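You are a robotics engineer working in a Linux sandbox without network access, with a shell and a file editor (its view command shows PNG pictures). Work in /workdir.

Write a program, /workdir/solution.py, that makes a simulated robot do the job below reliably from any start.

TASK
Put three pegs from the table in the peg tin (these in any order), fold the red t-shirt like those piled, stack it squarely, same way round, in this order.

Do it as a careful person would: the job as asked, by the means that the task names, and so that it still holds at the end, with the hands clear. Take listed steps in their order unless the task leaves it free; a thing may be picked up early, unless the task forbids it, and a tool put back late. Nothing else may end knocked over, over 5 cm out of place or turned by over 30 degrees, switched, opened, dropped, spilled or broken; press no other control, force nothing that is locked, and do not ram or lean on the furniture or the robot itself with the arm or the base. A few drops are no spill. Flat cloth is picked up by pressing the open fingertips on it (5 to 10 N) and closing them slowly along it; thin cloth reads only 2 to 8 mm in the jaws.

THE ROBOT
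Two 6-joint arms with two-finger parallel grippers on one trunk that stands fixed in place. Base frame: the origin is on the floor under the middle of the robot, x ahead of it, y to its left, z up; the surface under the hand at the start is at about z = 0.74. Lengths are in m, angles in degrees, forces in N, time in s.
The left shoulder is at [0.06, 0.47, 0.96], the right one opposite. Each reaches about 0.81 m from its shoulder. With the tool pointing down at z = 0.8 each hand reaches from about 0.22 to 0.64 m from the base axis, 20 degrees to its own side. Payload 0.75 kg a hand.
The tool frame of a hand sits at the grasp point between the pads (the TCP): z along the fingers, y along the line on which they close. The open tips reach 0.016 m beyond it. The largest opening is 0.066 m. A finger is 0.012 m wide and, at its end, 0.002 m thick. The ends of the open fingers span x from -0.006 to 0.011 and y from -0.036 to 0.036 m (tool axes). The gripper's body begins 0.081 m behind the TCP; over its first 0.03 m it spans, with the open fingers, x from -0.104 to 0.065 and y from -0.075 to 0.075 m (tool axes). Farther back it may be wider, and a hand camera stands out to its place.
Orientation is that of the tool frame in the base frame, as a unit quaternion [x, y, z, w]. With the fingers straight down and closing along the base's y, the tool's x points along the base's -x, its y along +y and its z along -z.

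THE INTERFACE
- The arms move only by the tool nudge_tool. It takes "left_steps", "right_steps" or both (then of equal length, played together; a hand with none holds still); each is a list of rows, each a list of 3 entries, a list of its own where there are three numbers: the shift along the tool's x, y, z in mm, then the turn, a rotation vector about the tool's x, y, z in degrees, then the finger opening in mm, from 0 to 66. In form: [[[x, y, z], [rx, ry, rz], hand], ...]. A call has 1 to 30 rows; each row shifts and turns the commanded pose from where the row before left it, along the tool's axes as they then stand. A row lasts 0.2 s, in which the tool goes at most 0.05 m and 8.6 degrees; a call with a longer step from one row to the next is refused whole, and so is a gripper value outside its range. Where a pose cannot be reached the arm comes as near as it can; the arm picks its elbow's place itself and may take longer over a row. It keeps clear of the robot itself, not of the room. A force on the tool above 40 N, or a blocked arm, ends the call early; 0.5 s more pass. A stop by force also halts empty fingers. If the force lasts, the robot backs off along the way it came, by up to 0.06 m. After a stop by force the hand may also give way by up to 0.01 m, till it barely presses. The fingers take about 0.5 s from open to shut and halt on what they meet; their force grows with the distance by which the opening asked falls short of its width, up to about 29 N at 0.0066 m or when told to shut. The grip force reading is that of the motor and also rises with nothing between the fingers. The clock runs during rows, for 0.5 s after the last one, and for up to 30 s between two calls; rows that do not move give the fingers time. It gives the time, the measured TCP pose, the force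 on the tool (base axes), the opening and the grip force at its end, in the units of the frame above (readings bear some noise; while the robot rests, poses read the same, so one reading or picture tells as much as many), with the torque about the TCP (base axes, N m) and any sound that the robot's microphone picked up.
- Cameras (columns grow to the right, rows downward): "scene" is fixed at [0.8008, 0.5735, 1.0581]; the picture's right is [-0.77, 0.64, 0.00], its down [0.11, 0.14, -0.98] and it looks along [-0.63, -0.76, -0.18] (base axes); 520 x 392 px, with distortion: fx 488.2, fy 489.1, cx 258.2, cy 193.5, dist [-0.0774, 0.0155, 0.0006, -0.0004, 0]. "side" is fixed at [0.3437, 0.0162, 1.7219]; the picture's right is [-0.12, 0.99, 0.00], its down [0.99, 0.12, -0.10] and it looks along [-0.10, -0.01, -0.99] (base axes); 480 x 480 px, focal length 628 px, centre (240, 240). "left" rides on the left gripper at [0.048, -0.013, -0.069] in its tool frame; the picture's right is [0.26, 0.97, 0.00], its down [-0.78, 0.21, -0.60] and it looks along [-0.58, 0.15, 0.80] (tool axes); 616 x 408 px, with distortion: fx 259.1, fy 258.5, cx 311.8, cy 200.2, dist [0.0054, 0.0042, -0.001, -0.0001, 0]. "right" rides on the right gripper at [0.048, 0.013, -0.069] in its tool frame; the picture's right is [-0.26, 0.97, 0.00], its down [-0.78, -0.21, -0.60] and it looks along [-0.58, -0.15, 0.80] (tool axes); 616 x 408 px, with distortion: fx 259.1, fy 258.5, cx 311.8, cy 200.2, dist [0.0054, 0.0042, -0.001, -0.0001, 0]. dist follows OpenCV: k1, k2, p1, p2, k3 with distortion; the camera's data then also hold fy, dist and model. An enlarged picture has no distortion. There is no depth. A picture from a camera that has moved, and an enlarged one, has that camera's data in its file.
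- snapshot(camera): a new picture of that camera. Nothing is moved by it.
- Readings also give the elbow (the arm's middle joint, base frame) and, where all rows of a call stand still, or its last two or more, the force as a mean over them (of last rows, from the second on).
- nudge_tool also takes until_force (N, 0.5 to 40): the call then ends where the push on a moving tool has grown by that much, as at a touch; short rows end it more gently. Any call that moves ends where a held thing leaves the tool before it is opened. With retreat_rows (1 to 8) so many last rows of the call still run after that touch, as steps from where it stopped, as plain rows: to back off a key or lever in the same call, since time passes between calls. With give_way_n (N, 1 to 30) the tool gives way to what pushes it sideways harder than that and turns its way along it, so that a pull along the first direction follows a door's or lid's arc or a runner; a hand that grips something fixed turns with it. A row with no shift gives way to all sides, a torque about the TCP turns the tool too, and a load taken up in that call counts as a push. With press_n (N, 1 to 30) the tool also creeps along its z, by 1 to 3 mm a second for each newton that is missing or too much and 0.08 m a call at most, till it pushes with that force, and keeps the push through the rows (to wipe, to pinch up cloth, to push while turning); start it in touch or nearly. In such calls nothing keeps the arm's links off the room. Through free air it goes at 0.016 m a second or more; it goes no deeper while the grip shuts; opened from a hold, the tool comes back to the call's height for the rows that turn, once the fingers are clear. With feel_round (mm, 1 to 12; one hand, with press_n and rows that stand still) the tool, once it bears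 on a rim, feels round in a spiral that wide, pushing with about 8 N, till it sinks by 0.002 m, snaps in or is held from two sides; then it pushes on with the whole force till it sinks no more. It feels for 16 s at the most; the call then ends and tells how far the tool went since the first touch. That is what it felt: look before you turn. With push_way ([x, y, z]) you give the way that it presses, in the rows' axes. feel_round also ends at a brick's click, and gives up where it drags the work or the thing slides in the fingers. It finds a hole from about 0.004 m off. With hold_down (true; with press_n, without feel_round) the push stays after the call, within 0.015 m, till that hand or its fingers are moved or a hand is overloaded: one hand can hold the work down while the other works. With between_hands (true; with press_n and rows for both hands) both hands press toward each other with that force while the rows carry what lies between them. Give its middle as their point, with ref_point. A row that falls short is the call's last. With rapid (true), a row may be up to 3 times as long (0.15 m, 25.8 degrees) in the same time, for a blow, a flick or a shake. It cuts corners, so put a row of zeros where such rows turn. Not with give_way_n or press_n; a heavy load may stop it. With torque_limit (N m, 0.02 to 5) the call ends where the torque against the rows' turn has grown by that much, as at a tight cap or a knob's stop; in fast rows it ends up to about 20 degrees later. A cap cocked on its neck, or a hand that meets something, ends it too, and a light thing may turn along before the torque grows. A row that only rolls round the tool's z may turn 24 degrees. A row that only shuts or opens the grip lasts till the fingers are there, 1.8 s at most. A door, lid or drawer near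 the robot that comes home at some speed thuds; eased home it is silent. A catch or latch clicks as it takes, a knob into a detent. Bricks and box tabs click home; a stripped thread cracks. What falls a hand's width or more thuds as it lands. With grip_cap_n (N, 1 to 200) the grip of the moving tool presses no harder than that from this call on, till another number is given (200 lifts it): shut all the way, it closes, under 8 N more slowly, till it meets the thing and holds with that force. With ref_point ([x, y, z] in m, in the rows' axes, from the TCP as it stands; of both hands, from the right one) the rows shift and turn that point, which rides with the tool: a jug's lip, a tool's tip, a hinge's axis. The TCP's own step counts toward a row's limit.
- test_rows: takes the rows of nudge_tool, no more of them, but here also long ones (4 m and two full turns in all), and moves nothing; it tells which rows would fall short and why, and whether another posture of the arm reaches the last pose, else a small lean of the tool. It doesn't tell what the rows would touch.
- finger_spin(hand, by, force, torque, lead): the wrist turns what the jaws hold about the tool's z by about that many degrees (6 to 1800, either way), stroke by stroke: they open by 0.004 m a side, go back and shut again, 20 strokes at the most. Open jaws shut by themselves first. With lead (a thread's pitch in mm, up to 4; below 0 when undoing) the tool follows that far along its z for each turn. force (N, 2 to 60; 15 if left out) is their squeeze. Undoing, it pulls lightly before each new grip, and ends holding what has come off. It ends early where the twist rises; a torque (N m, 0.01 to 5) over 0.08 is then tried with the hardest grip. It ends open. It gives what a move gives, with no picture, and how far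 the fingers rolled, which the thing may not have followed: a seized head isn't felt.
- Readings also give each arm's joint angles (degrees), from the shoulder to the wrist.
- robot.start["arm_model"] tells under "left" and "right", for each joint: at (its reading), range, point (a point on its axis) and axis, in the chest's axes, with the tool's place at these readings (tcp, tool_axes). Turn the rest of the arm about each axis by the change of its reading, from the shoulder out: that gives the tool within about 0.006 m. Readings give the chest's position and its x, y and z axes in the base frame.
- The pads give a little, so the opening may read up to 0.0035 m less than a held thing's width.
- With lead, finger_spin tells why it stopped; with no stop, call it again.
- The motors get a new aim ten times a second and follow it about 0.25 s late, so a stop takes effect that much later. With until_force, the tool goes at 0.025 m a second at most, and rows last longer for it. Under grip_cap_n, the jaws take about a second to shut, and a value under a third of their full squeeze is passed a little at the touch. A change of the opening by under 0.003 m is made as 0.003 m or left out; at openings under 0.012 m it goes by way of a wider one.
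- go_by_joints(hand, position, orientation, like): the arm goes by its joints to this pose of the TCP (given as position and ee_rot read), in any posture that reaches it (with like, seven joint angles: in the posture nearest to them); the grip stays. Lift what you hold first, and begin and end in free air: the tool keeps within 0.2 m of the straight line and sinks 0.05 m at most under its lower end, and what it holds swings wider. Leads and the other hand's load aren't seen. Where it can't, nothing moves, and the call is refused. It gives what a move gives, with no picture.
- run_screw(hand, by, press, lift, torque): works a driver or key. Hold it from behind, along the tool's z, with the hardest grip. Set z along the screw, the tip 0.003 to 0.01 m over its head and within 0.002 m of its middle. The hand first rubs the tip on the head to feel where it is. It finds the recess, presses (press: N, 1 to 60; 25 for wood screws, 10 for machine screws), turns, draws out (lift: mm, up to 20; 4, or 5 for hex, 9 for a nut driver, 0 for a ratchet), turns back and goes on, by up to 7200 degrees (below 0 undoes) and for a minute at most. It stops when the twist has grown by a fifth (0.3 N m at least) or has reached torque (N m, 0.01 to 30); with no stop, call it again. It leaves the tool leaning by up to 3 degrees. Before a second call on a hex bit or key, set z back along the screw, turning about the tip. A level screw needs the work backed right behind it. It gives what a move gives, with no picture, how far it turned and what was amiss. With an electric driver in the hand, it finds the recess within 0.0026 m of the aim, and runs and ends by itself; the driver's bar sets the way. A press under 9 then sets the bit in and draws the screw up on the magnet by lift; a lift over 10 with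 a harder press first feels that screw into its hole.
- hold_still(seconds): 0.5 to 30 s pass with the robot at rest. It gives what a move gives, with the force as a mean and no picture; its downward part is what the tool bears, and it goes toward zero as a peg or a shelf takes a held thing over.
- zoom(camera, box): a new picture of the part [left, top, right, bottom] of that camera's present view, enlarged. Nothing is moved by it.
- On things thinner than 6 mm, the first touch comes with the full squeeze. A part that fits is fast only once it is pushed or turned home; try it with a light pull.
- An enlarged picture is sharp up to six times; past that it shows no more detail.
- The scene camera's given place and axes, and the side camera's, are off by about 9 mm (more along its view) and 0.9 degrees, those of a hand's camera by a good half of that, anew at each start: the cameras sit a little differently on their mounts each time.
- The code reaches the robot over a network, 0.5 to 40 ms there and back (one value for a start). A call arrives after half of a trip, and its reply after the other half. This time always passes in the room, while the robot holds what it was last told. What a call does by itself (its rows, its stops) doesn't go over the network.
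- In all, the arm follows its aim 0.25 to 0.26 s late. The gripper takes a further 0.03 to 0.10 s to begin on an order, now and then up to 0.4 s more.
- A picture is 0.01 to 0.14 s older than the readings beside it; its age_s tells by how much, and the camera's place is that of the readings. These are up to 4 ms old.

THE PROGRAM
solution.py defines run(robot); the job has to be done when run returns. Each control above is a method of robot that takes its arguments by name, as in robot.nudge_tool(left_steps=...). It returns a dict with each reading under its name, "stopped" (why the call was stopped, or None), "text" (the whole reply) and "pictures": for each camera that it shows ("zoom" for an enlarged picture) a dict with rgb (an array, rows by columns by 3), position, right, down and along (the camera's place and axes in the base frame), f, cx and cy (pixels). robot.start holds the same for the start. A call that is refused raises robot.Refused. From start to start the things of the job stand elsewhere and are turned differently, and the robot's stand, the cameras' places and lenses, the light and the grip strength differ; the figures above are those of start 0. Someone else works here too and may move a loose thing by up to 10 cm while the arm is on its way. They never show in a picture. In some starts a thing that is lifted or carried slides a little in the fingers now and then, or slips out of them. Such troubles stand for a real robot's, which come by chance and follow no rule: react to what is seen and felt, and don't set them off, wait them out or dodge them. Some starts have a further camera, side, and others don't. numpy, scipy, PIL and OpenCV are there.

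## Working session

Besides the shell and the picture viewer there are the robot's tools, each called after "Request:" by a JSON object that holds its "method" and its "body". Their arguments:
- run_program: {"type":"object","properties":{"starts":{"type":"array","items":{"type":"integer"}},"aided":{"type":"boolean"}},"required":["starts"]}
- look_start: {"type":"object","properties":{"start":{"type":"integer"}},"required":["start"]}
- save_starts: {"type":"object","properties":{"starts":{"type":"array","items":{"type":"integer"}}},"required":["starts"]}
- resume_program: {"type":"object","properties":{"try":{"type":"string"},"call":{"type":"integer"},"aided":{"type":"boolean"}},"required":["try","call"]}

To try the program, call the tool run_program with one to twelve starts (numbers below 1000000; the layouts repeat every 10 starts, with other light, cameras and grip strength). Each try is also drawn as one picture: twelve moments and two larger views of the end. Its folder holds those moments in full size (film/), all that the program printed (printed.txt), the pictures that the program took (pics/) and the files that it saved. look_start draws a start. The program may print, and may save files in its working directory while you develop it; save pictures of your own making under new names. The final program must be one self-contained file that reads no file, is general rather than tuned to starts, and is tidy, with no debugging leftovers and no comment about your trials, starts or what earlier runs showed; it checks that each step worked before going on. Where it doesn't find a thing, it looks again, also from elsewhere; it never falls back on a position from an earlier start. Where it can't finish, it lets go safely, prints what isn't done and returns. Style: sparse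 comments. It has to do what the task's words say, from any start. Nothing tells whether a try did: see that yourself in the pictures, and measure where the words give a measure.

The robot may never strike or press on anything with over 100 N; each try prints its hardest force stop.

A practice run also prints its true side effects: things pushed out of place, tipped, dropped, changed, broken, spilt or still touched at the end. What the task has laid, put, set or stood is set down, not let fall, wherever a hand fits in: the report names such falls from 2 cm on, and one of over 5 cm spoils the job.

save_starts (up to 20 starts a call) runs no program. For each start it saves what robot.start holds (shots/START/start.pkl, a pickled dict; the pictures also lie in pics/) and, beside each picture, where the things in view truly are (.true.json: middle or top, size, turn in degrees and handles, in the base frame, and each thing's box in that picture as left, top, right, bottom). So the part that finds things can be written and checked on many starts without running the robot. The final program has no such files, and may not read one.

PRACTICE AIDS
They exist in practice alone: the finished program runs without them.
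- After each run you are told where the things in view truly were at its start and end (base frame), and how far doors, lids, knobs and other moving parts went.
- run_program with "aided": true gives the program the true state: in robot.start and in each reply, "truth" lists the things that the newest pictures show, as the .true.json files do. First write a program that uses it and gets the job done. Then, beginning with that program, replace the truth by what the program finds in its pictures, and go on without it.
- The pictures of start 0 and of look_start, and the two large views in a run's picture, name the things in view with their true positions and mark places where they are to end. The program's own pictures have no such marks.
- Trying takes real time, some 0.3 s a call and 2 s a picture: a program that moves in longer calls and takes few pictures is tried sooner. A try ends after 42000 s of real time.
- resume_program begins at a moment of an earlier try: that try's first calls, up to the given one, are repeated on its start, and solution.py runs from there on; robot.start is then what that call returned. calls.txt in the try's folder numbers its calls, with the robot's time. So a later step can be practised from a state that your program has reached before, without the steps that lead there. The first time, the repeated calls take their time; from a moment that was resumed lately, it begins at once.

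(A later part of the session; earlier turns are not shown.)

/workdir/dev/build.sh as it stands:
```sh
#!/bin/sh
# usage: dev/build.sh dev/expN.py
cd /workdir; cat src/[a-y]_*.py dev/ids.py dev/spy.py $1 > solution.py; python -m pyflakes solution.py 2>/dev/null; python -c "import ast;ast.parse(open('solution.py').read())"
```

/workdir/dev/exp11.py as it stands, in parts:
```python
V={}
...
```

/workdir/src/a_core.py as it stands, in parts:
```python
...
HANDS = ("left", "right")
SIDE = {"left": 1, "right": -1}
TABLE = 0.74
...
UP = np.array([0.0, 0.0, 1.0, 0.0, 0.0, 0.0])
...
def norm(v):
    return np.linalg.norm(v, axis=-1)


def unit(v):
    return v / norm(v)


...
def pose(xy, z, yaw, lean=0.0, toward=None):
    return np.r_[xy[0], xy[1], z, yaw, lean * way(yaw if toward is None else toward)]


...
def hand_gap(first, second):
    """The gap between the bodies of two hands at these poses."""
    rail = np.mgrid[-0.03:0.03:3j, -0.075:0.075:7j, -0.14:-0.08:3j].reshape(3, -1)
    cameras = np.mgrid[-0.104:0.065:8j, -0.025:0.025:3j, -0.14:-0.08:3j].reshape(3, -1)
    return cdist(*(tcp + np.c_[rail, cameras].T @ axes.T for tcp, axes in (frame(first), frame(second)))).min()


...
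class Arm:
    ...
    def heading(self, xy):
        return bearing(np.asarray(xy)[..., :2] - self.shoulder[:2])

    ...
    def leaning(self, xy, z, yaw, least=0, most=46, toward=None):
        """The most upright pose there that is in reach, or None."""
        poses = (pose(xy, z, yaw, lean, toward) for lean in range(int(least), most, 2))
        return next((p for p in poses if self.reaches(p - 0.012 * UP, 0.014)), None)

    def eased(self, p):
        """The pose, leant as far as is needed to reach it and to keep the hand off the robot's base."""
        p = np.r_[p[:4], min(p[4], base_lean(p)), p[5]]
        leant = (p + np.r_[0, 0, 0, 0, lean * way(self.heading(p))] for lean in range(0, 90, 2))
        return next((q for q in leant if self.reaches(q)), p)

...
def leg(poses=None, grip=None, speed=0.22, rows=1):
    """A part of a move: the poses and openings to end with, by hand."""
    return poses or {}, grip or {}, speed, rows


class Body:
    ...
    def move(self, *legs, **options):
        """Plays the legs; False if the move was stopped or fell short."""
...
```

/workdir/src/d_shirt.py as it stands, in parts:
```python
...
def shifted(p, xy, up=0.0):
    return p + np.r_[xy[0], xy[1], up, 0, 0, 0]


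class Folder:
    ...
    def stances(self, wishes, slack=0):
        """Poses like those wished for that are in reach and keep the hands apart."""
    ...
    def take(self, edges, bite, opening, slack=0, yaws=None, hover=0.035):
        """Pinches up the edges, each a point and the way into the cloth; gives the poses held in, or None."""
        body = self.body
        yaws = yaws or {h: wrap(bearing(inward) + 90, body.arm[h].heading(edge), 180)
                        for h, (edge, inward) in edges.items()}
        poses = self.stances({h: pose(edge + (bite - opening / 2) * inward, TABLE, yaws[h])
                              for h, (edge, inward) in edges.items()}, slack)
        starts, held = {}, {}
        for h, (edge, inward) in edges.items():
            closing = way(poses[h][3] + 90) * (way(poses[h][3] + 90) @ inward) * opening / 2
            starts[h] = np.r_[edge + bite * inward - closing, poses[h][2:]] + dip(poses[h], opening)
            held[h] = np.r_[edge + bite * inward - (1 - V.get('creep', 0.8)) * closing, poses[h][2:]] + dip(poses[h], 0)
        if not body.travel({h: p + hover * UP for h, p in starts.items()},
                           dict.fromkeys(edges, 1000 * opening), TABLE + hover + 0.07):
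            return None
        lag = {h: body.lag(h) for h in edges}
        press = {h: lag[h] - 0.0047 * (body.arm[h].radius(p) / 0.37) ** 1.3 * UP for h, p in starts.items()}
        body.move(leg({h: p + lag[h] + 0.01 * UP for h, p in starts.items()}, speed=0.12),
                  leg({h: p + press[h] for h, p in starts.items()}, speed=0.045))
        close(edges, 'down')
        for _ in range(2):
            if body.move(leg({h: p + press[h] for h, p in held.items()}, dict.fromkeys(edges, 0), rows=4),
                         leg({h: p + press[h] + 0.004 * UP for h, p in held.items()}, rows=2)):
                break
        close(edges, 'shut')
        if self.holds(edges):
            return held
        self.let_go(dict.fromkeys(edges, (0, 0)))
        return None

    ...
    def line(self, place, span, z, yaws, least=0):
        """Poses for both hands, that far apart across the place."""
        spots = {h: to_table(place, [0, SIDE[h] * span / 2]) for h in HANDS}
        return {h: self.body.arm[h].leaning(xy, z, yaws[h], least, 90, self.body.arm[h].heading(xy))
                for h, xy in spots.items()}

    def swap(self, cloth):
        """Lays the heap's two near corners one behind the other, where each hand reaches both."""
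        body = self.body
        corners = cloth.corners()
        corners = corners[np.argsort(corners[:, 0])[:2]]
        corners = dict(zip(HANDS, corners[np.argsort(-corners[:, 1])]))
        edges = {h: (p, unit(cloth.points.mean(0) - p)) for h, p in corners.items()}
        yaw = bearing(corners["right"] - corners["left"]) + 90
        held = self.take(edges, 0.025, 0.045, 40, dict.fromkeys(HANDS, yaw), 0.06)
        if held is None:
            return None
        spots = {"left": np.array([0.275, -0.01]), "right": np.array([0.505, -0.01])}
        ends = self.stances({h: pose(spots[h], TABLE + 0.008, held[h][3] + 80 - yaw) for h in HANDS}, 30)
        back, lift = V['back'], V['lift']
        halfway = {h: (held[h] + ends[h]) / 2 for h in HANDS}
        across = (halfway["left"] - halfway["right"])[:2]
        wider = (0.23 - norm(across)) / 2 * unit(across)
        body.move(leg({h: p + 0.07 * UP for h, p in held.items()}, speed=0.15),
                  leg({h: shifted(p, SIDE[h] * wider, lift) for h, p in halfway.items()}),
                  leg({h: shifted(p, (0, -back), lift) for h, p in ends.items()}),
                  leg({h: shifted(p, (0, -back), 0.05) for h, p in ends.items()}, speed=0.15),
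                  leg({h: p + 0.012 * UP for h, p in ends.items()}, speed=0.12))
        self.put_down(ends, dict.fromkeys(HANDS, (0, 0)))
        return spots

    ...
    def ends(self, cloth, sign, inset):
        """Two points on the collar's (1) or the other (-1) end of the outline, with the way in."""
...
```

```bash
cd /workdir && python - <<'EOF'
p='src/d_shirt.py'; s=open(p).read()
s=s.replace("""        poses = self.stances({h: pose(edge + (bite - opening / 2) * inward, TABLE, yaws[h])
                              for h, (edge, inward) in edges.items()}, slack)""","""        poses = self.stances({h: pose(edge + bite * inward, TABLE, yaws[h])
                              for h, (edge, inward) in edges.items()}, slack)""")
old=s[s.index("        return {h: self.body.arm[h].leaning(xy, z, yaws[h], least, 90"):s.index("    def swap(self")]
new='''        for lean in range(least, 48, 5):
            poses = {h: arm.eased(arm.leaning(spots[h], z, yaws[h], lean, 90, arm.heading(spots[h])))
                     for h, arm in self.body.arm.items()}
            if hand_gap(*poses.values()) > 0.04:
                break
        return poses

'''
s=s.replace(old,new); open(p,'w').write(s)
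EOF
dev/build.sh dev/exp11.py
(python dev/fake.py 0,1,2,3,4,5 > tmp/f0.txt 2>&1 &  python dev/fake.py 6,7,8,9,10,11 > tmp/f1.txt 2>&1; wait); cat tmp/f0.txt tmp/f1.txt | cut -c1-200
```

```text
  REACH swap left [0.275, -0.04, 0.868, 100.001, -0.0, 0.0]
0 sim 314.0 real 59 cloth [-0.113 -0.093] [0.113 0.093] pegs in 3
  GAP swap 0.012 4 22 [0.32, 0.19, 0.83, 33.4, -14.27, -5.85] [0.34, 0.04, 0.83, 6.25, 2.55, 2.66]
1 sim 332.0 real 62 cloth [-0.113 -0.093] [0.113 0.093] pegs in 3
  GAP lay<spread_by_shoulders 0.027 3 23 [0.35, 0.13, 0.86, -107.83, 4.8, -4.63] [0.35, -0.09, 0.86, 93.29, 4.52, 4.89]
2 sim 322.2 real 61 cloth [-0.113 -0.093] [0.113 0.093] pegs in 3
3 sim 349.0 real 64 cloth [-0.113 -0.093] [0.113 0.093] pegs in 3
  REACH swap left [0.275, -0.06, 0.868, 99.999, 0.001, -0.0]
4 sim 357.0 real 60 cloth [-0.113 -0.093] [0.113 0.093] pegs in 3
5 sim 282.4 real 51 cloth [-0.113 -0.093] [0.113 0.093] pegs in 3
6 sim 318.2 real 60 cloth [-0.113 -0.093] [0.113 0.093] pegs in 3
  REACH swap left [0.275, -0.04, 0.868, 100.0, 0.0, 0.0]
  GAP swap 0.025 4 19 [0.21, 0.16, 0.84, 49.14, -19.31, -14.25] [0.32, 0.02, 0.83, 47.14, -0.0, 4.2]
7 sim 315.4 real 60 cloth [-0.113 -0.093] [0.113 0.093] pegs in 3
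  REACH swap left [0.275, -0.06, 0.868, 100.0, -0.0, 0.0]
8 sim 336.6 real 64 cloth [-0.113 -0.093] [0.113 0.093] pegs in 3
  GAP swap 0.026 3 14 [0.26, 0.26, 0.81, 46.93, 0.0, 0.0] [0.35, 0.12, 0.81, 45.68, 18.27, 17.6]
9 sim 321.4 real 60 cloth [-0.113 -0.093] [0.113 0.093] pegs in 3
  REACH swap left [0.275, -0.06, 0.948, 100.0, 0.0, 0.0]
10 sim 289.6 real 51 cloth [-0.113 -0.093] [0.113 0.093] pegs in 3
11 sim 313.6 real 53 cloth [-0.113 -0.093] [0.113 0.093] pegs in 3
```

```bash
cd /workdir && python - <<'EOF'
p='src/d_shirt.py'; s=open(p).read()
old=s[s.index("        ends = self.stances({h: pose(spots[h], TABLE + 0.008"):s.index("                  leg({h: shifted(p, (0, -back), lift) for h, p in ends.items()}),")]
new='''        ends = self.stances({h: pose(spots[h], TABLE + 0.008, min(held[h][3] + 80 - yaw, 85)) for h in HANDS}, 30)
        back, lift = V['back'], V['lift']

        def on_the_way(t, up):
            poses = {h: held[h] + t * (ends[h] - held[h]) for h in HANDS}
            across = (poses["left"] - poses["right"])[:2]
            wider = max(0.21 + 0.03 * t - norm(across), 0) / 2 * unit(across)
            return leg({h: shifted(p, SIDE[h] * wider, up) for h, p in poses.items()})

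        body.move(leg({h: p + 0.03 * UP for h, p in held.items()}, speed=0.15),
                  on_the_way(0, 0.08), on_the_way(0.33, lift), on_the_way(0.67, lift),
'''
s=s.replace(old,new); open(p,'w').write(s)
EOF
dev/build.sh dev/exp11.py
(python dev/fake.py 0,1,9 > tmp/f0.txt 2>&1 &  python dev/fake.py 7,8,4 > tmp/f1.txt 2>&1; wait); cat tmp/f0.txt tmp/f1.txt | cut -c1-200
```

```text
0 sim 312.2 real 55 cloth [-0.113 -0.093] [0.113 0.093] pegs in 3
1 sim 332.2 real 52 cloth [-0.113 -0.093] [0.113 0.093] pegs in 3
9 sim 321.6 real 56 cloth [-0.113 -0.093] [0.113 0.093] pegs in 3
7 sim 313.8 real 54 cloth [-0.113 -0.093] [0.113 0.093] pegs in 3
8 sim 335.2 real 53 cloth [-0.113 -0.093] [0.113 0.093] pegs in 3
4 sim 355.6 real 58 cloth [-0.113 -0.093] [0.113 0.093] pegs in 3
```

```bash
cd /workdir && cp -r src tmp/src_012
```

```text
(no output)
```

Request:
{"method": "run_program", "body": {"starts": [0,1,2,3,4,5,6,7,8,9,10,11], "aided": true}}

```text
start 0: the program ran to its end; ended at 416 s after 411 calls; force stops 0; side effects: none; picture: runs/012_start0/film.png
truly, at the start (base frame, m): peg middle [0.299, -0.151, 0.748], turned 75.0 degrees; peg tin top [0.486, -0.113, 0.744], turned 148.0 degrees; peg middle [0.39, -0.256, 0.748], turned -13.0 degrees; peg middle [0.368, -0.158, 0.748], turned -94.0 degrees; red t-shirt middle [0.431, 0.148, 0.773], its own corners (two of the hem, then the upper outer ends) [[0.406, 0.057, 0.742], [0.33, 0.216, 0.745], [0.404, 0.212, 0.741], [0.44, 0.129, 0.741]], the middle of its top edge [0.426, 0.215, 0.742], 18% lying open; peg jaw middle [0.288, -0.153, 0.748], turned to -0.0 degrees (shut 0.0, open 17.0); peg jaw middle [0.379, -0.153, 0.748], turned to -0.0 degrees (shut 0.0, open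 17.0); peg jaw middle [0.387, -0.245, 0.748], turned to -0.0 degrees (shut 0.0, open 17.0); peg tin middle [0.486, -0.113, 0.76], turned 148.0 degrees; folded yellow t-shirt middle [0.38, -0.444, 0.771], turned -89.0 degrees; folded blue t-shirt middle [0.38, -0.453, 0.75], turned -92.0 degrees
truly, at the end (base frame, m): peg middle [0.502, -0.099, 0.752], turned 134.0 degrees; peg tin top [0.488, -0.115, 0.744], turned 147.0 degrees; peg middle [0.472, -0.125, 0.752], turned -49.0 degrees; peg middle [0.485, -0.097, 0.768], turned -51.0 degrees; red t-shirt middle [0.398, -0.451, 0.795], its own corners (two of the hem, then the upper outer ends) [[0.495, -0.371, 0.768], [0.476, -0.554, 0.746], [0.384, -0.465, 0.787], [0.393, -0.385, 0.797]], the middle of its top edge [0.495, -0.453, 0.787], 29% lying open; folded yellow t-shirt middle [0.376, -0.445, 0.771], turned -88.0 degrees; folded blue t-shirt middle [0.378, -0.446, 0.75], turned -92.0 degrees; peg jaw middle [0.49, -0.087, 0.768], turned to -0.0 degrees (shut 0.0, open 17.0); peg jaw middle [0.477, -0.115, 0.752], turned to -0.0 degrees (shut 0.0, open 17.0); peg jaw middle [0.499, -0.11, 0.752], turned to -0.0 degrees (shut 0.0, open 17.0); peg tin middle [0.488, -0.115, 0.76], turned 147.0 degrees
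truly, parts that move: peg jaw turns from 0 (shut) to 17 (open) degrees: -0 at the start, -0 to -0 on the way, -0 at the end; peg jaw turns from 0 (shut) to 17 (open) degrees: -0 at the start, -0 to -0 on the way, -0 at the end; peg jaw turns from 0 (shut) to 17 (open) degrees: -0 at the start, -0 to -0 on the way, -0 at the end; peg jaw turns from 0 (shut) to 17 (open) degrees: -0 at the start, -0 to -0 on the way, -0 at the end; peg jaw turns from 0 (shut) to 17 (open) degrees: -0 at the start, -0 to -0 on the way, -0 at the end; peg jaw turns from 0 (shut) to 17 (open) degrees: -0 at the start, -0 to -0 on the way, -0 at the end; peg jaw turns from 0 (shut) to 17 (open) degrees: -0 at the start, -0 to -0 on the way, -0 at the end; peg jaw turns from 0 (shut) to 17 (open) degrees: -0 at the start, -0 to -0 on the way, -0 at the end

start 1: the program ran to its end; ended at 402 s after 416 calls; force stops 0; side effects: peg tin was pushed out of place; tee pile was pushed out of place; picture: runs/012_start1/film.png
truly, at the start (base frame, m): peg middle [0.227, -0.165, 0.748], turned -128.0 degrees; peg tin top [0.693, -0.176, 0.744], turned -46.0 degrees; peg middle [0.265, -0.265, 0.748], turned 54.0 degrees; peg middle [0.33, -0.16, 0.748], turned 71.0 degrees; red t-shirt middle [0.376, 0.122, 0.773], its own corners (two of the hem, then the upper outer ends) [[0.3, 0.064, 0.742], [0.337, 0.237, 0.745], [0.393, 0.188, 0.741], [0.371, 0.101, 0.741]], the middle of its top edge [0.413, 0.178, 0.742], 18% lying open; peg jaw middle [0.319, -0.162, 0.748], turned to -0.0 degrees (shut 0.0, open 17.0); peg jaw middle [0.254, -0.263, 0.748], turned to -0.0 degrees (shut 0.0, open 17.0); peg jaw middle [0.238, -0.168, 0.748], turned to -0.0 degrees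 (shut 0.0, open 17.0); folded yellow t-shirt middle [0.427, -0.459, 0.771], turned -95.0 degrees; folded blue t-shirt middle [0.425, -0.472, 0.75], turned -97.0 degrees; peg tin middle [0.693, -0.176, 0.76], turned -46.0 degrees
truly, at the end (base frame, m): peg middle [0.679, -0.293, 0.752], turned 18.0 degrees; peg tin top [0.698, -0.31, 0.744], turned -45.0 degrees; peg middle [0.717, -0.326, 0.752], turned 18.0 degrees; peg middle [0.699, -0.303, 0.752], turned -162.0 degrees; red t-shirt middle [0.408, 0.015, 0.754], its own corners (two of the hem, then the upper outer ends) [[0.384, 0.109, 0.764], [0.38, -0.053, 0.758], [0.324, -0.02, 0.759], [0.393, 0.012, 0.757]], the middle of its top edge [0.35, 0.055, 0.746], 32% lying open; folded yellow t-shirt middle [0.391, -0.307, 0.771], turned -67.0 degrees; folded blue t-shirt middle [0.396, -0.309, 0.75], turned -67.0 degrees
truly, parts that move: peg jaw turns from 0 (shut) to 17 (open) degrees: -0 at the start, -0 to -0 on the way, -0 at the end; peg jaw turns from 0 (shut) to 17 (open) degrees: -0 at the start, -0 to -0 on the way, -0 at the end; peg jaw turns from 0 (shut) to 17 (open) degrees: -0 at the start, -0 to -0 on the way, -0 at the end; peg jaw turns from 0 (shut) to 17 (open) degrees: -0 at the start, -0 to -0 on the way, -0 at the end; peg jaw turns from 0 (shut) to 17 (open) degrees: -0 at the start, -0 to -0 on the way, -0 at the end; peg jaw turns from 0 (shut) to 17 (open) degrees: -0 at the start, -0 to -0 on the way, -0 at the end; peg jaw turns from 0 (shut) to 17 (open) degrees: -0 at the start, -0 to -0 on the way, -0 at the end; peg jaw turns from 0 (shut) to 17 (open) degrees: -0 at the start, -0 to -0 on the way, -0 at the end
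       ~~~~~~~~~~~~~~~^^^^^^^^^^^^^^^^^^^^^^^^^^^^^^^^^^^^
  File "solution.py", line 1019, in slide_pile
    self.seek_pile(colour)
    ~~~~~~~~~~~~~~^^^^^^^^
  File "solution.py", line 941, in seek_pile
    raise GiveUp("the pile wasn't found again")
<run_path>.GiveUp: the pile wasn't found again

start 2: the program ran to its end; ended at 339 s after 346 calls; force stops 0; side effects: tee pile was pushed out of place; peg tin was pushed out of place; picture: runs/012_start2/film.png
truly, at the start (base frame, m): peg middle [0.258, -0.195, 0.748], turned -74.0 degrees; peg tin top [0.666, -0.174, 0.744], turned -2.0 degrees; peg middle [0.321, -0.187, 0.748], turned -62.0 degrees; peg middle [0.326, -0.266, 0.748], turned -165.0 degrees; red t-shirt middle [0.389, 0.129, 0.773], its own corners (two of the hem, then the upper outer ends) [[0.326, 0.058, 0.742], [0.329, 0.235, 0.745], [0.393, 0.198, 0.741], [0.389, 0.108, 0.741]], the middle of its top edge [0.415, 0.191, 0.742], 18% lying open; peg jaw middle [0.327, -0.177, 0.748], turned to -0.0 degrees (shut 0.0, open 17.0); peg jaw middle [0.267, -0.187, 0.748], turned to -0.0 degrees (shut 0.0, open 17.0); folded yellow t-shirt middle [0.374, -0.487, 0.771], turned -63.0 degrees; peg jaw middle [0.334, -0.275, 0.748], turned to -0.0 degrees (shut 0.0, open 17.0); folded blue t-shirt middle [0.377, -0.499, 0.75], turned -66.0 degrees; peg tin middle [0.666, -0.174, 0.76], turned -2.0 degrees
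truly, at the end (base frame, m): peg middle [0.652, -0.312, 0.752], turned -165.0 degrees; peg tin top [0.668, -0.297, 0.744], turned -1.0 degrees; peg middle [0.653, -0.275, 0.752], turned -169.0 degrees; peg middle [0.666, -0.296, 0.747], turned -168.0 degrees; red t-shirt middle [0.43, 0.011, 0.748], its own corners (two of the hem, then the upper outer ends) [[0.633, 0.06, 0.751], [0.631, -0.022, 0.76], [0.384, -0.16, 0.741], [0.34, 0.126, 0.75]], the middle of its top edge [0.231, 0.015, 0.742], 64% lying open; folded yellow t-shirt middle [0.454, -0.439, 0.771], turned -63.0 degrees; folded blue t-shirt middle [0.449, -0.443, 0.75], turned -65.0 degrees; peg jaw middle [0.66, -0.32, 0.752], turned to -0.0 degrees (shut 0.0, open 17.0); peg jaw middle [0.66, -0.284, 0.752], turned to -0.0 degrees (shut 0.0, open 17.0); peg jaw middle [0.671, -0.295, 0.757], turned to -0.0 degrees (shut 0.0, open 17.0); peg tin middle [0.668, -0.297, 0.76], turned -1.0 degrees
truly, parts that move: peg jaw turns from 0 (shut) to 17 (open) degrees: -0 at the start, -0 to -0 on the way, -0 at the end; peg jaw turns from 0 (shut) to 17 (open) degrees: -0 at the start, -0 to -0 on the way, -0 at the end; peg jaw turns from 0 (shut) to 17 (open) degrees: -0 at the start, -0 to -0 on the way, -0 at the end; peg jaw turns from 0 (shut) to 17 (open) degrees: -0 at the start, -0 to -0 on the way, -0 at the end; peg jaw turns from 0 (shut) to 17 (open) degrees: -0 at the start, -0 to -0 on the way, -0 at the end; peg jaw turns from 0 (shut) to 17 (open) degrees: -0 at the start, -0 to -0 on the way, -0 at the end; peg jaw turns from 0 (shut) to 17 (open) degrees: -0 at the start, -0 to -0 on the way, -0 at the end; peg jaw turns from 0 (shut) to 17 (open) degrees: -0 at the start, -0 to -0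 on the way, -0 at the end
       ~~~~~~~~~~~~~~~^^^^^^^^^^^^^^^^^^^^^^^^^^^^^^^^^^^^
  File "solution.py", line 1019, in slide_pile
    self.seek_pile(colour)
    ~~~~~~~~~~~~~~^^^^^^^^
  File "solution.py", line 941, in seek_pile
    raise GiveUp("the pile wasn't found again")
<run_path>.GiveUp: the pile wasn't found again

start 3: the program ran to its end; ended at 435 s after 444 calls; force stops 0; side effects: none; picture: runs/012_start3/film.png
truly, at the start (base frame, m): peg middle [0.31, -0.234, 0.748], turned 17.0 degrees; peg tin top [0.441, -0.056, 0.744], turned -111.0 degrees; peg middle [0.259, -0.169, 0.748], turned -142.0 degrees; peg middle [0.325, -0.15, 0.748], turned -87.0 degrees; red t-shirt middle [0.429, 0.186, 0.773], its own corners (two of the hem, then the upper outer ends) [[0.35, 0.134, 0.742], [0.398, 0.304, 0.745], [0.451, 0.251, 0.741], [0.423, 0.165, 0.741]], the middle of its top edge [0.47, 0.239, 0.742], 18% lying open; peg tin middle [0.441, -0.056, 0.76], turned -111.0 degrees; peg jaw middle [0.335, -0.144, 0.748], turned to -0.0 degrees (shut 0.0, open 17.0); peg jaw middle [0.302, -0.225, 0.748], turned to -0.0 degrees (shut 0.0, open 17.0); peg jaw middle [0.269, -0.174, 0.748], turned to -0.0 degrees (shut 0.0, open 17.0); folded yellow t-shirt middle [0.42, -0.393, 0.771], turned -95.0 degrees; folded blue t-shirt middle [0.418, -0.406, 0.75], turned -98.0 degrees
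truly, at the end (base frame, m): peg middle [0.456, -0.052, 0.752], turned -103.0 degrees; peg tin top [0.443, -0.059, 0.744], turned -111.0 degrees; peg middle [0.422, -0.06, 0.752], turned -95.0 degrees; peg middle [0.463, -0.067, 0.768], turned 81.0 degrees; red t-shirt middle [0.424, -0.379, 0.786], its own corners (two of the hem, then the upper outer ends) [[0.478, -0.266, 0.742], [0.457, -0.489, 0.781], [0.459, -0.458, 0.798], [0.466, -0.346, 0.787]], the middle of its top edge [0.547, -0.38, 0.776], 37% lying open; folded blue t-shirt middle [0.424, -0.397, 0.75], turned -99.0 degrees; peg jaw middle [0.432, -0.056, 0.752], turned to -0.0 degrees (shut 0.0, open 17.0); peg jaw middle [0.452, -0.071, 0.768], turned to -0.0 degrees (shut 0.0, open 17.0); peg tin middle [0.443, -0.059, 0.76], turned -111.0 degrees; peg jaw middle [0.467, -0.049, 0.752], turned to -0.0 degrees (shut 0.0, open 17.0)
truly, parts that move: peg jaw turns from 0 (shut) to 17 (open) degrees: -0 at the start, -0 to -0 on the way, -0 at the end; peg jaw turns from 0 (shut) to 17 (open) degrees: -0 at the start, -0 to -0 on the way, -0 at the end; peg jaw turns from 0 (shut) to 17 (open) degrees: -0 at the start, -0 to -0 on the way, -0 at the end; peg jaw turns from 0 (shut) to 17 (open) degrees: -0 at the start, -0 to -0 on the way, -0 at the end; peg jaw turns from 0 (shut) to 17 (open) degrees: -0 at the start, -0 to -0 on the way, -0 at the end; peg jaw turns from 0 (shut) to 17 (open) degrees: -0 at the start, -0 to -0 on the way, -0 at the end; peg jaw turns from 0 (shut) to 17 (open) degrees: -0 at the start, -0 to -0 on the way, -0 at the end; peg jaw turns from 0 (shut) to 17 (open) degrees: -0 at the start, -0 to -0 on the way, -0 at the end

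start 4: the program ran to its end; ended at 499 s after 455 calls; force stops 0; side effects: none; picture: runs/012_start4/film.png
truly, at the start (base frame, m): peg middle [0.351, -0.191, 0.748], turned -176.0 degrees; peg tin top [0.724, -0.215, 0.744], turned -2.0 degrees; peg middle [0.332, -0.124, 0.748], turned -69.0 degrees; peg middle [0.277, -0.194, 0.748], turned -89.0 degrees; red t-shirt middle [0.451, 0.157, 0.773], its own corners (two of the hem, then the upper outer ends) [[0.434, 0.064, 0.742], [0.344, 0.216, 0.745], [0.419, 0.218, 0.741], [0.462, 0.138, 0.741]], the middle of its top edge [0.44, 0.223, 0.742], 18% lying open; folded yellow t-shirt middle [0.49, -0.375, 0.771], turned -103.0 degrees; folded blue t-shirt middle [0.486, -0.385, 0.75], turned -106.0 degrees; peg jaw middle [0.357, -0.201, 0.748], turned to -0.0 degrees (shut 0.0, open 17.0); peg jaw middle [0.34, -0.116, 0.748], turned to -0.0 degrees (shut 0.0, open 17.0); peg jaw middle [0.287, -0.189, 0.748], turned to -0.0 degrees (shut 0.0, open 17.0); peg tin middle [0.724, -0.215, 0.76], turned -2.0 degrees
truly, at the end (base frame, m): peg middle [0.713, -0.233, 0.752], turned -178.0 degrees; peg tin top [0.728, -0.222, 0.744], turned -3.0 degrees; peg middle [0.719, -0.207, 0.752], turned -170.0 degrees; peg middle [0.733, -0.236, 0.768], turned 176.0 degrees; red t-shirt middle [0.495, -0.357, 0.791], its own corners (two of the hem, then the upper outer ends) [[0.573, -0.218, 0.744], [0.559, -0.437, 0.783], [0.527, -0.43, 0.81], [0.524, -0.379, 0.796]], the middle of its top edge [0.601, -0.297, 0.785], 32% lying open; folded yellow t-shirt middle [0.492, -0.374, 0.771], turned -94.0 degrees; folded blue t-shirt middle [0.49, -0.375, 0.75], turned -94.0 degrees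; peg jaw middle [0.738, -0.247, 0.768], turned to -0.0 degrees (shut 0.0, open 17.0); peg jaw middle [0.719, -0.243, 0.752], turned to -0.0 degrees (shut 0.0, open 17.0); peg jaw middle [0.726, -0.216, 0.752], turned to -0.0 degrees (shut 0.0, open 17.0); peg tin middle [0.728, -0.222, 0.76], turned -3.0 degrees
truly, parts that move: peg jaw turns from 0 (shut) to 17 (open) degrees: -0 at the start, -0 to -0 on the way, -0 at the end; peg jaw turns from 0 (shut) to 17 (open) degrees: -0 at the start, -0 to -0 on the way, -0 at the end; peg jaw turns from 0 (shut) to 17 (open) degrees: -0 at the start, -0 to -0 on the way, -0 at the end; peg jaw turns from 0 (shut) to 17 (open) degrees: -0 at the start, -0 to -0 on the way, -0 at the end; peg jaw turns from 0 (shut) to 17 (open) degrees: -0 at the start, -0 to -0 on the way, -0 at the end; peg jaw turns from 0 (shut) to 17 (open) degrees: -0 at the start, -0 to -0 on the way, -0 at the end; peg jaw turns from 0 (shut) to 17 (open) degrees: -0 at the start, -0 to -0 on the way, -0 at the end; peg jaw turns from 0 (shut) to 17 (open) degrees: -0 at the start, -0 to -0 on the way, -0 at the end

start 5: the program ran to its end; ended at 343 s after 343 calls; force stops 0; side effects: peg tin was pushed out of place; tee pile was pushed out of place; tee pile is still touched; tee is still touched; picture: runs/012_start5/film.png
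truly, at the start (base frame, m): peg middle [0.357, -0.278, 0.748], turned 179.0 degrees; peg tin top [0.433, -0.059, 0.744], turned -5.0 degrees; peg middle [0.34, -0.179, 0.748], turned -92.0 degrees; peg middle [0.278, -0.142, 0.748], turned 158.0 degrees; red t-shirt middle [0.414, 0.184, 0.773], its own corners (two of the hem, then the upper outer ends) [[0.339, 0.125, 0.742], [0.373, 0.299, 0.745], [0.43, 0.251, 0.741], [0.41, 0.163, 0.741]], the middle of its top edge [0.45, 0.241, 0.742], 19% lying open; peg jaw middle [0.279, -0.154, 0.748], turned to -0.0 degrees (shut 0.0, open 17.0); peg jaw middle [0.351, -0.174, 0.748], turned to -0.0 degrees (shut 0.0, open 17.0); peg jaw middle [0.362, -0.288, 0.748], turned to -0.0 degrees (shut 0.0, open 17.0); peg tin middle [0.433, -0.059, 0.76], turned -5.0 degrees; folded yellow t-shirt middle [0.403, -0.425, 0.771], turned -77.0 degrees; folded blue t-shirt middle [0.405, -0.428, 0.75], turned -79.0 degrees
truly, at the end (base frame, m): red t-shirt middle [0.449, 0.062, 0.748], its own corners (two of the hem, then the upper outer ends) [[0.312, -0.022, 0.76], [0.32, -0.144, 0.745], [0.444, 0.055, 0.758], [0.499, 0.173, 0.767]], the middle of its top edge [0.647, 0.116, 0.742], 55% lying open; folded blue t-shirt middle [0.406, -0.242, 0.75], turned -78.0 degrees; folded yellow t-shirt middle [0.403, -0.246, 0.756], turned -77.0 degrees; peg tin middle [0.615, -0.316, 0.76], turned -1.0 degrees
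truly, parts that move: peg jaw turns from 0 (shut) to 17 (open) degrees: -0 at the start, -0 to -0 on the way, -0 at the end; peg jaw turns from 0 (shut) to 17 (open) degrees: -0 at the start, -0 to -0 on the way, -0 at the end; peg jaw turns from 0 (shut) to 17 (open) degrees: -0 at the start, -0 to -0 on the way, -0 at the end; peg jaw turns from 0 (shut) to 17 (open) degrees: -0 at the start, -0 to -0 on the way, -0 at the end; peg jaw turns from 0 (shut) to 17 (open) degrees: -0 at the start, -0 to -0 on the way, -0 at the end; peg jaw turns from 0 (shut) to 17 (open) degrees: -0 at the start, -0 to -0 on the way, -0 at the end; peg jaw turns from 0 (shut) to 17 (open) degrees: -0 at the start, -0 to -0 on the way, -0 at the end; peg jaw turns from 0 (shut) to 17 (open) degrees: -0 at the start, -0 to -0 on the way, -0 at the end
yaws[h], lean, 90, arm.heading(spots[h])))
                ~~~~~~~~~^^^^^^^^^^^^^^^^^^^^^^^^^^^^^^^^^^^^^^^^^^^^^^^^^^^^^^^^^^^^^^^^^^^^
  File "solution.py", line 159, in eased
    p = np.r_[p[:4], min(p[4], base_lean(p)), p[5]]
              ~^^^^
TypeError: 'NoneType' object is not subscriptable

start 6: the program ran to its end; ended at 407 s after 410 calls; force stops 0; side effects: none; picture: runs/012_start6/film.png
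truly, at the start (base frame, m): peg middle [0.325, -0.361, 0.748], turned -162.0 degrees; peg tin top [0.614, -0.096, 0.744], turned 93.0 degrees; peg middle [0.327, -0.242, 0.748], turned 58.0 degrees; peg middle [0.392, -0.249, 0.748], turned -69.0 degrees; red t-shirt middle [0.356, 0.101, 0.773], its own corners (two of the hem, then the upper outer ends) [[0.311, 0.018, 0.742], [0.274, 0.191, 0.745], [0.345, 0.169, 0.741], [0.361, 0.08, 0.741]], the middle of its top edge [0.368, 0.168, 0.742], 18% lying open; peg jaw middle [0.399, -0.241, 0.748], turned to -0.0 degrees (shut 0.0, open 17.0); peg jaw middle [0.315, -0.241, 0.748], turned to -0.0 degrees (shut 0.0, open 17.0); peg jaw middle [0.333, -0.369, 0.748], turned to -0.0 degrees (shut 0.0, open 17.0); peg tin middle [0.614, -0.096, 0.76], turned 93.0 degrees; folded yellow t-shirt middle [0.462, -0.544, 0.771], turned -81.0 degrees; folded blue t-shirt middle [0.464, -0.546, 0.75], turned -84.0 degrees
truly, at the end (base frame, m): peg middle [0.609, -0.111, 0.752], turned -135.0 degrees; peg tin top [0.615, -0.093, 0.744], turned 93.0 degrees; peg middle [0.616, -0.081, 0.752], turned 46.0 degrees; peg middle [0.612, -0.106, 0.768], turned -132.0 degrees; red t-shirt middle [0.457, -0.552, 0.788], its own corners (two of the hem, then the upper outer ends) [[0.528, -0.423, 0.742], [0.556, -0.645, 0.742], [0.474, -0.621, 0.791], [0.496, -0.476, 0.801]], the middle of its top edge [0.568, -0.537, 0.781], 35% lying open; folded yellow t-shirt middle [0.452, -0.551, 0.771], turned -80.0 degrees; folded blue t-shirt middle [0.462, -0.539, 0.75], turned -83.0 degrees
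truly, parts that move: peg jaw turns from 0 (shut) to 17 (open) degrees: -0 at the start, -0 to -0 on the way, -0 at the end; peg jaw turns from 0 (shut) to 17 (open) degrees: -0 at the start, -0 to -0 on the way, -0 at the end; peg jaw turns from 0 (shut) to 17 (open) degrees: -0 at the start, -0 to -0 on the way, -0 at the end; peg jaw turns from 0 (shut) to 17 (open) degrees: -0 at the start, -0 to -0 on the way, -0 at the end; peg jaw turns from 0 (shut) to 17 (open) degrees: -0 at the start, -0 to -0 on the way, -0 at the end; peg jaw turns from 0 (shut) to 17 (open) degrees: -0 at the start, -0 to -0 on the way, -0 at the end; peg jaw turns from 0 (shut) to 17 (open) degrees: -0 at the start, -0 to -0 on the way, -0 at the end; peg jaw turns from 0 (shut) to 17 (open) degrees: -0 at the start, -0 to -0 on the way, -0 at the end

start 7: the program ran to its end; ended at 328 s after 319 calls; force stops 0; side effects: peg tin was pushed out of place; picture: runs/012_start7/film.png
truly, at the start (base frame, m): peg middle [0.293, -0.2, 0.748], turned 14.0 degrees; peg tin top [0.431, -0.156, 0.744], turned -21.0 degrees; peg middle [0.236, -0.09, 0.748], turned -97.0 degrees; peg middle [0.222, -0.21, 0.748], turned 102.0 degrees; red t-shirt middle [0.294, 0.139, 0.773], its own corners (two of the hem, then the upper outer ends) [[0.264, 0.049, 0.742], [0.198, 0.213, 0.745], [0.272, 0.204, 0.741], [0.303, 0.119, 0.741]], the middle of its top edge [0.294, 0.206, 0.742], 18% lying open; peg jaw middle [0.247, -0.086, 0.748], turned to -0.0 degrees (shut 0.0, open 17.0); peg tin middle [0.431, -0.156, 0.76], turned -21.0 degrees; peg jaw middle [0.286, -0.191, 0.748], turned to -0.0 degrees (shut 0.0, open 17.0); folded yellow t-shirt middle [0.37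, -0.381, 0.771], turned -79.0 degrees; peg jaw middle [0.213, -0.217, 0.748], turned to -0.0 degrees (shut 0.0, open 17.0); folded blue t-shirt middle [0.372, -0.383, 0.75], turned -82.0 degrees
truly, at the end (base frame, m): peg middle [0.63, -0.302, 0.752], turned -37.0 degrees; peg tin top [0.615, -0.314, 0.744], turned -21.0 degrees; peg middle [0.603, -0.321, 0.752], turned 146.0 degrees; red t-shirt middle [0.37, -0.071, 0.751], its own corners (two of the hem, then the upper outer ends) [[0.53, 0.042, 0.754], [0.552, -0.034, 0.756], [0.32, -0.132, 0.776], [0.275, -0.061, 0.763]], the middle of its top edge [0.185, -0.13, 0.742], 54% lying open; folded yellow t-shirt middle [0.374, -0.375, 0.771], turned -84.0 degrees; folded blue t-shirt middle [0.377, -0.373, 0.75], turned -86.0 degrees; peg jaw middle [0.601, -0.332, 0.752], turned to -0.0 degrees (shut 0.0, open 17.0); peg jaw middle [0.602, -0.302, 0.757], turned to -0.0 degrees (shut 0.0, open 17.0); peg tin middle [0.615, -0.314, 0.76], turned -21.0 degrees
truly, parts that move: peg jaw turns from 0 (shut) to 17 (open) degrees: -0 at the start, -0 to -0 on the way, -0 at the end; peg jaw turns from 0 (shut) to 17 (open) degrees: -0 at the start, -0 to -0 on the way, -0 at the end; peg jaw turns from 0 (shut) to 17 (open) degrees: -0 at the start, -0 to -0 on the way, -0 at the end; peg jaw turns from 0 (shut) to 17 (open) degrees: -0 at the start, -0 to -0 on the way, -0 at the end; peg jaw turns from 0 (shut) to 17 (open) degrees: -0 at the start, -0 to -0 on the way, -0 at the end; peg jaw turns from 0 (shut) to 17 (open) degrees: -0 at the start, -0 to -0 on the way, -0 at the end; peg jaw turns from 0 (shut) to 17 (open) degrees: -0 at the start, -0 to -0 on the way, -0 at the end; peg jaw turns from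 0 (shut) to 17 (open) degrees: -0 at the start, -0 to -0 on the way, -0 at the end
       ~~~~~~~~~~~~~~~^^^^^^^^^^^^^^^^^^^^^^^^^^^^^^^^^^^^
  File "solution.py", line 1019, in slide_pile
    self.seek_pile(colour)
    ~~~~~~~~~~~~~~^^^^^^^^
  File "solution.py", line 941, in seek_pile
    raise GiveUp("the pile wasn't found again")
<run_path>.GiveUp: the pile wasn't found again

start 8: the program ran to its end; ended at 324 s after 343 calls; force stops 0; side effects: peg tin was pushed out of place; picture: runs/012_start8/film.png
truly, at the start (base frame, m): peg middle [0.274, -0.14, 0.748], turned -104.0 degrees; peg tin top [0.469, -0.159, 0.744], turned -123.0 degrees; peg middle [0.351, -0.148, 0.748], turned -81.0 degrees; peg middle [0.321, -0.228, 0.748], turned 4.0 degrees; red t-shirt middle [0.431, 0.138, 0.773], its own corners (two of the hem, then the upper outer ends) [[0.382, 0.057, 0.742], [0.353, 0.231, 0.745], [0.424, 0.206, 0.741], [0.435, 0.117, 0.741]], the middle of its top edge [0.446, 0.204, 0.742], 18% lying open; peg tin middle [0.469, -0.159, 0.76], turned -123.0 degrees; peg jaw middle [0.315, -0.218, 0.748], turned to -0.0 degrees (shut 0.0, open 17.0); peg jaw middle [0.36, -0.141, 0.748], turned to -0.0 degrees (shut 0.0, open 17.0); folded yellow t-shirt middle [0.466, -0.4, 0.771], turned -72.0 degrees; peg jaw middle [0.285, -0.138, 0.748], turned to -0.0 degrees (shut 0.0, open 17.0); folded blue t-shirt middle [0.468, -0.405, 0.75], turned -74.0 degrees
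truly, at the end (base frame, m): peg middle [0.697, -0.321, 0.752], turned -112.0 degrees; peg tin top [0.686, -0.318, 0.744], turned -122.0 degrees; peg middle [0.677, -0.312, 0.752], turned 72.0 degrees; peg middle [0.687, -0.336, 0.765], turned -118.0 degrees; red t-shirt middle [0.434, 0.045, 0.747], its own corners (two of the hem, then the upper outer ends) [[0.614, 0.079, 0.766], [0.633, -0.046, 0.753], [0.357, 0.079, 0.769], [0.336, 0.12, 0.764]], the middle of its top edge [0.238, 0.067, 0.742], 57% lying open; folded yellow t-shirt middle [0.477, -0.388, 0.771], turned -71.0 degrees; folded blue t-shirt middle [0.477, -0.385, 0.75], turned -72.0 degrees; peg jaw middle [0.665, -0.314, 0.752], turned to -0.0 degrees (shut 0.0, open 17.0); peg jaw middle [0.698, -0.335, 0.762], turned to -0.0 degrees (shut 0.0, open 17.0); peg tin middle [0.686, -0.318, 0.76], turned -122.0 degrees; peg jaw middle [0.708, -0.32, 0.752], turned to -0.0 degrees (shut 0.0, open 17.0)
truly, parts that move: peg jaw turns from 0 (shut) to 17 (open) degrees: -0 at the start, -0 to -0 on the way, -0 at the end; peg jaw turns from 0 (shut) to 17 (open) degrees: -0 at the start, -0 to -0 on the way, -0 at the end; peg jaw turns from 0 (shut) to 17 (open) degrees: -0 at the start, -0 to -0 on the way, -0 at the end; peg jaw turns from 0 (shut) to 17 (open) degrees: -0 at the start, -0 to -0 on the way, -0 at the end; peg jaw turns from 0 (shut) to 17 (open) degrees: -0 at the start, -0 to -0 on the way, -0 at the end; peg jaw turns from 0 (shut) to 17 (open) degrees: -0 at the start, -0 to -0 on the way, -0 at the end; peg jaw turns from 0 (shut) to 17 (open) degrees: -0 at the start, -0 to -0 on the way, -0 at the end; peg jaw turns from 0 (shut) to 17 (open) degrees: -0 at the start,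 -0 to -0 on the way, -0 at the end
       ~~~~~~~~~~~~~~~^^^^^^^^^^^^^^^^^^^^^^^^^^^^^^^^^^^^
  File "solution.py", line 1019, in slide_pile
    self.seek_pile(colour)
    ~~~~~~~~~~~~~~^^^^^^^^
  File "solution.py", line 941, in seek_pile
    raise GiveUp("the pile wasn't found again")
<run_path>.GiveUp: the pile wasn't found again

start 9: the program ran to its end; ended at 341 s after 338 calls; force stops 0; side effects: peg tin was pushed out of place; picture: runs/012_start9/film.png
truly, at the start (base frame, m): peg middle [0.327, -0.089, 0.748], turned -74.0 degrees; peg tin top [0.663, -0.11, 0.744], turned -9.0 degrees; peg middle [0.291, -0.192, 0.748], turned 178.0 degrees; peg middle [0.262, -0.116, 0.748], turned -90.0 degrees; red t-shirt middle [0.348, 0.241, 0.773], its own corners (two of the hem, then the upper outer ends) [[0.323, 0.15, 0.742], [0.247, 0.31, 0.745], [0.322, 0.305, 0.741], [0.357, 0.222, 0.741]], the middle of its top edge [0.344, 0.308, 0.742], 18% lying open; peg jaw middle [0.296, -0.202, 0.748], turned to -0.0 degrees (shut 0.0, open 17.0); folded yellow t-shirt middle [0.383, -0.341, 0.771], turned -74.0 degrees; peg jaw middle [0.335, -0.081, 0.748], turned to -0.0 degrees (shut 0.0, open 17.0); folded blue t-shirt middle [0.385, -0.344, 0.75], turned -76.0 degrees; peg jaw middle [0.272, -0.111, 0.748], turned to -0.0 degrees (shut 0.0, open 17.0); peg tin middle [0.663, -0.11, 0.76], turned -9.0 degrees
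truly, at the end (base frame, m): peg middle [0.636, -0.302, 0.752], turned -144.0 degrees; peg tin top [0.662, -0.307, 0.744], turned -9.0 degrees; peg middle [0.668, -0.307, 0.752], turned -145.0 degrees; peg middle [0.64, -0.298, 0.768], turned -143.0 degrees; red t-shirt middle [0.348, -0.132, 0.753], its own corners (two of the hem, then the upper outer ends) [[0.255, -0.081, 0.758], [0.296, -0.215, 0.753], [0.364, -0.183, 0.769], [0.34, -0.121, 0.756]], the middle of its top edge [0.23, -0.16, 0.743], 33% lying open; folded yellow t-shirt middle [0.391, -0.34, 0.771], turned -77.0 degrees; folded blue t-shirt middle [0.394, -0.336, 0.75], turned -77.0 degrees; peg jaw middle [0.651, -0.303, 0.768], turned to -0.0 degrees (shut 0.0, open 17.0)
truly, parts that move: peg jaw turns from 0 (shut) to 17 (open) degrees: -0 at the start, -0 to -0 on the way, -0 at the end; peg jaw turns from 0 (shut) to 17 (open) degrees: -0 at the start, -0 to -0 on the way, -0 at the end; peg jaw turns from 0 (shut) to 17 (open) degrees: -0 at the start, -0 to -0 on the way, -0 at the end; peg jaw turns from 0 (shut) to 17 (open) degrees: -0 at the start, -0 to -0 on the way, -0 at the end; peg jaw turns from 0 (shut) to 17 (open) degrees: -0 at the start, -0 to -0 on the way, -0 at the end; peg jaw turns from 0 (shut) to 17 (open) degrees: -0 at the start, -0 to -0 on the way, -0 at the end; peg jaw turns from 0 (shut) to 17 (open) degrees: -0 at the start, -0 to -0 on the way, -0 at the end; peg jaw turns from 0 (shut) to 17 (open) degrees: -0 at the start, -0 to -0 on the way, -0 at the end
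       ~~~~~~~~~~~~~~~^^^^^^^^^^^^^^^^^^^^^^^^^^^^^^^^^^^^
  File "solution.py", line 1019, in slide_pile
    self.seek_pile(colour)
    ~~~~~~~~~~~~~~^^^^^^^^
  File "solution.py", line 941, in seek_pile
    raise GiveUp("the pile wasn't found again")
<run_path>.GiveUp: the pile wasn't found again

start 10: the program ran to its end; ended at 348 s after 348 calls; force stops 0; side effects: peg tin was pushed out of place; picture: runs/012_start10/film.png
truly, at the start (base frame, m): peg middle [0.299, -0.151, 0.748], turned 75.0 degrees; peg tin top [0.486, -0.113, 0.744], turned 148.0 degrees; peg middle [0.39, -0.256, 0.748], turned -13.0 degrees; peg middle [0.369, -0.158, 0.748], turned -94.0 degrees; red t-shirt middle [0.431, 0.148, 0.773], its own corners (two of the hem, then the upper outer ends) [[0.406, 0.057, 0.742], [0.33, 0.216, 0.745], [0.404, 0.212, 0.741], [0.44, 0.129, 0.741]], the middle of its top edge [0.426, 0.216, 0.742], 18% lying open; peg jaw middle [0.387, -0.245, 0.748], turned to -0.0 degrees (shut 0.0, open 17.0); folded yellow t-shirt middle [0.381, -0.444, 0.771], turned -89.0 degrees; folded blue t-shirt middle [0.38, -0.453, 0.75], turned -92.0 degrees; peg jaw middle [0.379, -0.153, 0.748], turned to -0.0 degrees (shut 0.0, open 17.0); peg tin middle [0.486, -0.113, 0.76], turned 148.0 degrees; peg jaw middle [0.288, -0.153, 0.748], turned to -0.0 degrees (shut 0.0, open 17.0)
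truly, at the end (base frame, m): peg middle [0.622, -0.321, 0.752], turned 136.0 degrees; peg tin top [0.609, -0.335, 0.744], turned 148.0 degrees; peg middle [0.592, -0.346, 0.752], turned -49.0 degrees; peg middle [0.607, -0.319, 0.768], turned -49.0 degrees; red t-shirt middle [0.47, 0.047, 0.748], its own corners (two of the hem, then the upper outer ends) [[0.68, 0.084, 0.748], [0.649, -0.07, 0.754], [0.363, 0.099, 0.755], [0.461, 0.17, 0.762]], the middle of its top edge [0.279, 0.108, 0.742], 57% lying open; folded yellow t-shirt middle [0.389, -0.44, 0.771], turned -92.0 degrees; folded blue t-shirt middle [0.389, -0.442, 0.75], turned -93.0 degrees; peg jaw middle [0.596, -0.336, 0.752], turned to -0.0 degrees (shut 0.0, open 17.0); peg jaw middle [0.611, -0.308, 0.768], turned to -0.0 degrees (shut 0.0, open 17.0); peg tin middle [0.609, -0.335, 0.76], turned 148.0 degrees
truly, parts that move: peg jaw turns from 0 (shut) to 17 (open) degrees: -0 at the start, -0 to -0 on the way, -0 at the end; peg jaw turns from 0 (shut) to 17 (open) degrees: -0 at the start, -0 to -0 on the way, -0 at the end; peg jaw turns from 0 (shut) to 17 (open) degrees: -0 at the start, -0 to -0 on the way, -0 at the end; peg jaw turns from 0 (shut) to 17 (open) degrees: -0 at the start, -0 to -0 on the way, -0 at the end; peg jaw turns from 0 (shut) to 17 (open) degrees: -0 at the start, -0 to -0 on the way, -0 at the end; peg jaw turns from 0 (shut) to 17 (open) degrees: -0 at the start, -0 to -0 on the way, -0 at the end; peg jaw turns from 0 (shut) to 17 (open) degrees: -0 at the start, -0 to -0 on the way, -0 at the end; peg jaw turns from 0 (shut) to 17 (open) degrees: -0 at the start, -0 to -0 on the way, -0 at the end
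       ~~~~~~~~~~~~~~~^^^^^^^^^^^^^^^^^^^^^^^^^^^^^^^^^^^^
  File "solution.py", line 1019, in slide_pile
    self.seek_pile(colour)
    ~~~~~~~~~~~~~~^^^^^^^^
  File "solution.py", line 941, in seek_pile
    raise GiveUp("the pile wasn't found again")
<run_path>.GiveUp: the pile wasn't found again

start 11: the program ran to its end; ended at 426 s after 353 calls; force stops 0; side effects: peg tin was pushed out of place; picture: runs/012_start11/film.png
truly, at the start (base frame, m): peg middle [0.227, -0.165, 0.748], turned -128.0 degrees; peg tin top [0.693, -0.176, 0.744], turned -46.0 degrees; peg middle [0.265, -0.265, 0.748], turned 54.0 degrees; peg middle [0.33, -0.16, 0.748], turned 71.0 degrees; red t-shirt middle [0.376, 0.122, 0.773], its own corners (two of the hem, then the upper outer ends) [[0.3, 0.064, 0.742], [0.337, 0.237, 0.745], [0.393, 0.188, 0.741], [0.371, 0.101, 0.741]], the middle of its top edge [0.413, 0.178, 0.742], 18% lying open; peg jaw middle [0.319, -0.162, 0.748], turned to -0.0 degrees (shut 0.0, open 17.0); folded yellow t-shirt middle [0.427, -0.459, 0.771], turned -95.0 degrees; peg jaw middle [0.238, -0.168, 0.748], turned to -0.0 degrees (shut 0.0, open 17.0); peg jaw middle [0.254, -0.263, 0.748], turned to -0.0 degrees (shut 0.0, open 17.0); folded blue t-shirt middle [0.425, -0.472, 0.75], turned -97.0 degrees; peg tin middle [0.693, -0.176, 0.76], turned -46.0 degrees
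truly, at the end (base frame, m): peg middle [0.68, -0.297, 0.752], turned 15.0 degrees; peg tin top [0.695, -0.309, 0.744], turned -44.0 degrees; peg middle [0.72, -0.327, 0.752], turned 21.0 degrees; peg middle [0.7, -0.302, 0.752], turned -162.0 degrees; red t-shirt middle [0.461, -0.216, 0.751], its own corners (two of the hem, then the upper outer ends) [[0.591, -0.117, 0.75], [0.625, -0.146, 0.752], [0.415, -0.28, 0.759], [0.41, -0.234, 0.747]], the middle of its top edge [0.283, -0.261, 0.742], 47% lying open; folded yellow t-shirt middle [0.395, -0.453, 0.771], turned -96.0 degrees; folded blue t-shirt middle [0.408, -0.462, 0.75], turned -99.0 degrees
truly, parts that move: peg jaw turns from 0 (shut) to 17 (open) degrees: -0 at the start, -0 to -0 on the way, -0 at the end; peg jaw turns from 0 (shut) to 17 (open) degrees: -0 at the start, -0 to -0 on the way, -0 at the end; peg jaw turns from 0 (shut) to 17 (open) degrees: -0 at the start, -0 to -0 on the way, -0 at the end; peg jaw turns from 0 (shut) to 17 (open) degrees: -0 at the start, -0 to -0 on the way, -0 at the end; peg jaw turns from 0 (shut) to 17 (open) degrees: -0 at the start, -0 to -0 on the way, -0 at the end; peg jaw turns from 0 (shut) to 17 (open) degrees: -0 at the start, -0 to -0 on the way, -0 at the end; peg jaw turns from 0 (shut) to 17 (open) degrees: -0 at the start, -0 to -0 on the way, -0 at the end; peg jaw turns from 0 (shut) to 17 (open) degrees: -0 at the start, -0 to -0 on the way, -0 at the end
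       ~~~~~~~~~~~~~~~^^^^^^^^^^^^^^^^^^^^^^^^^^^^^^^^^^^^
  File "solution.py", line 1019, in slide_pile
    self.seek_pile(colour)
    ~~~~~~~~~~~~~~^^^^^^^^
  File "solution.py", line 941, in seek_pile
    raise GiveUp("the pile wasn't found again")
<run_path>.GiveUp: the pile wasn't found again
```

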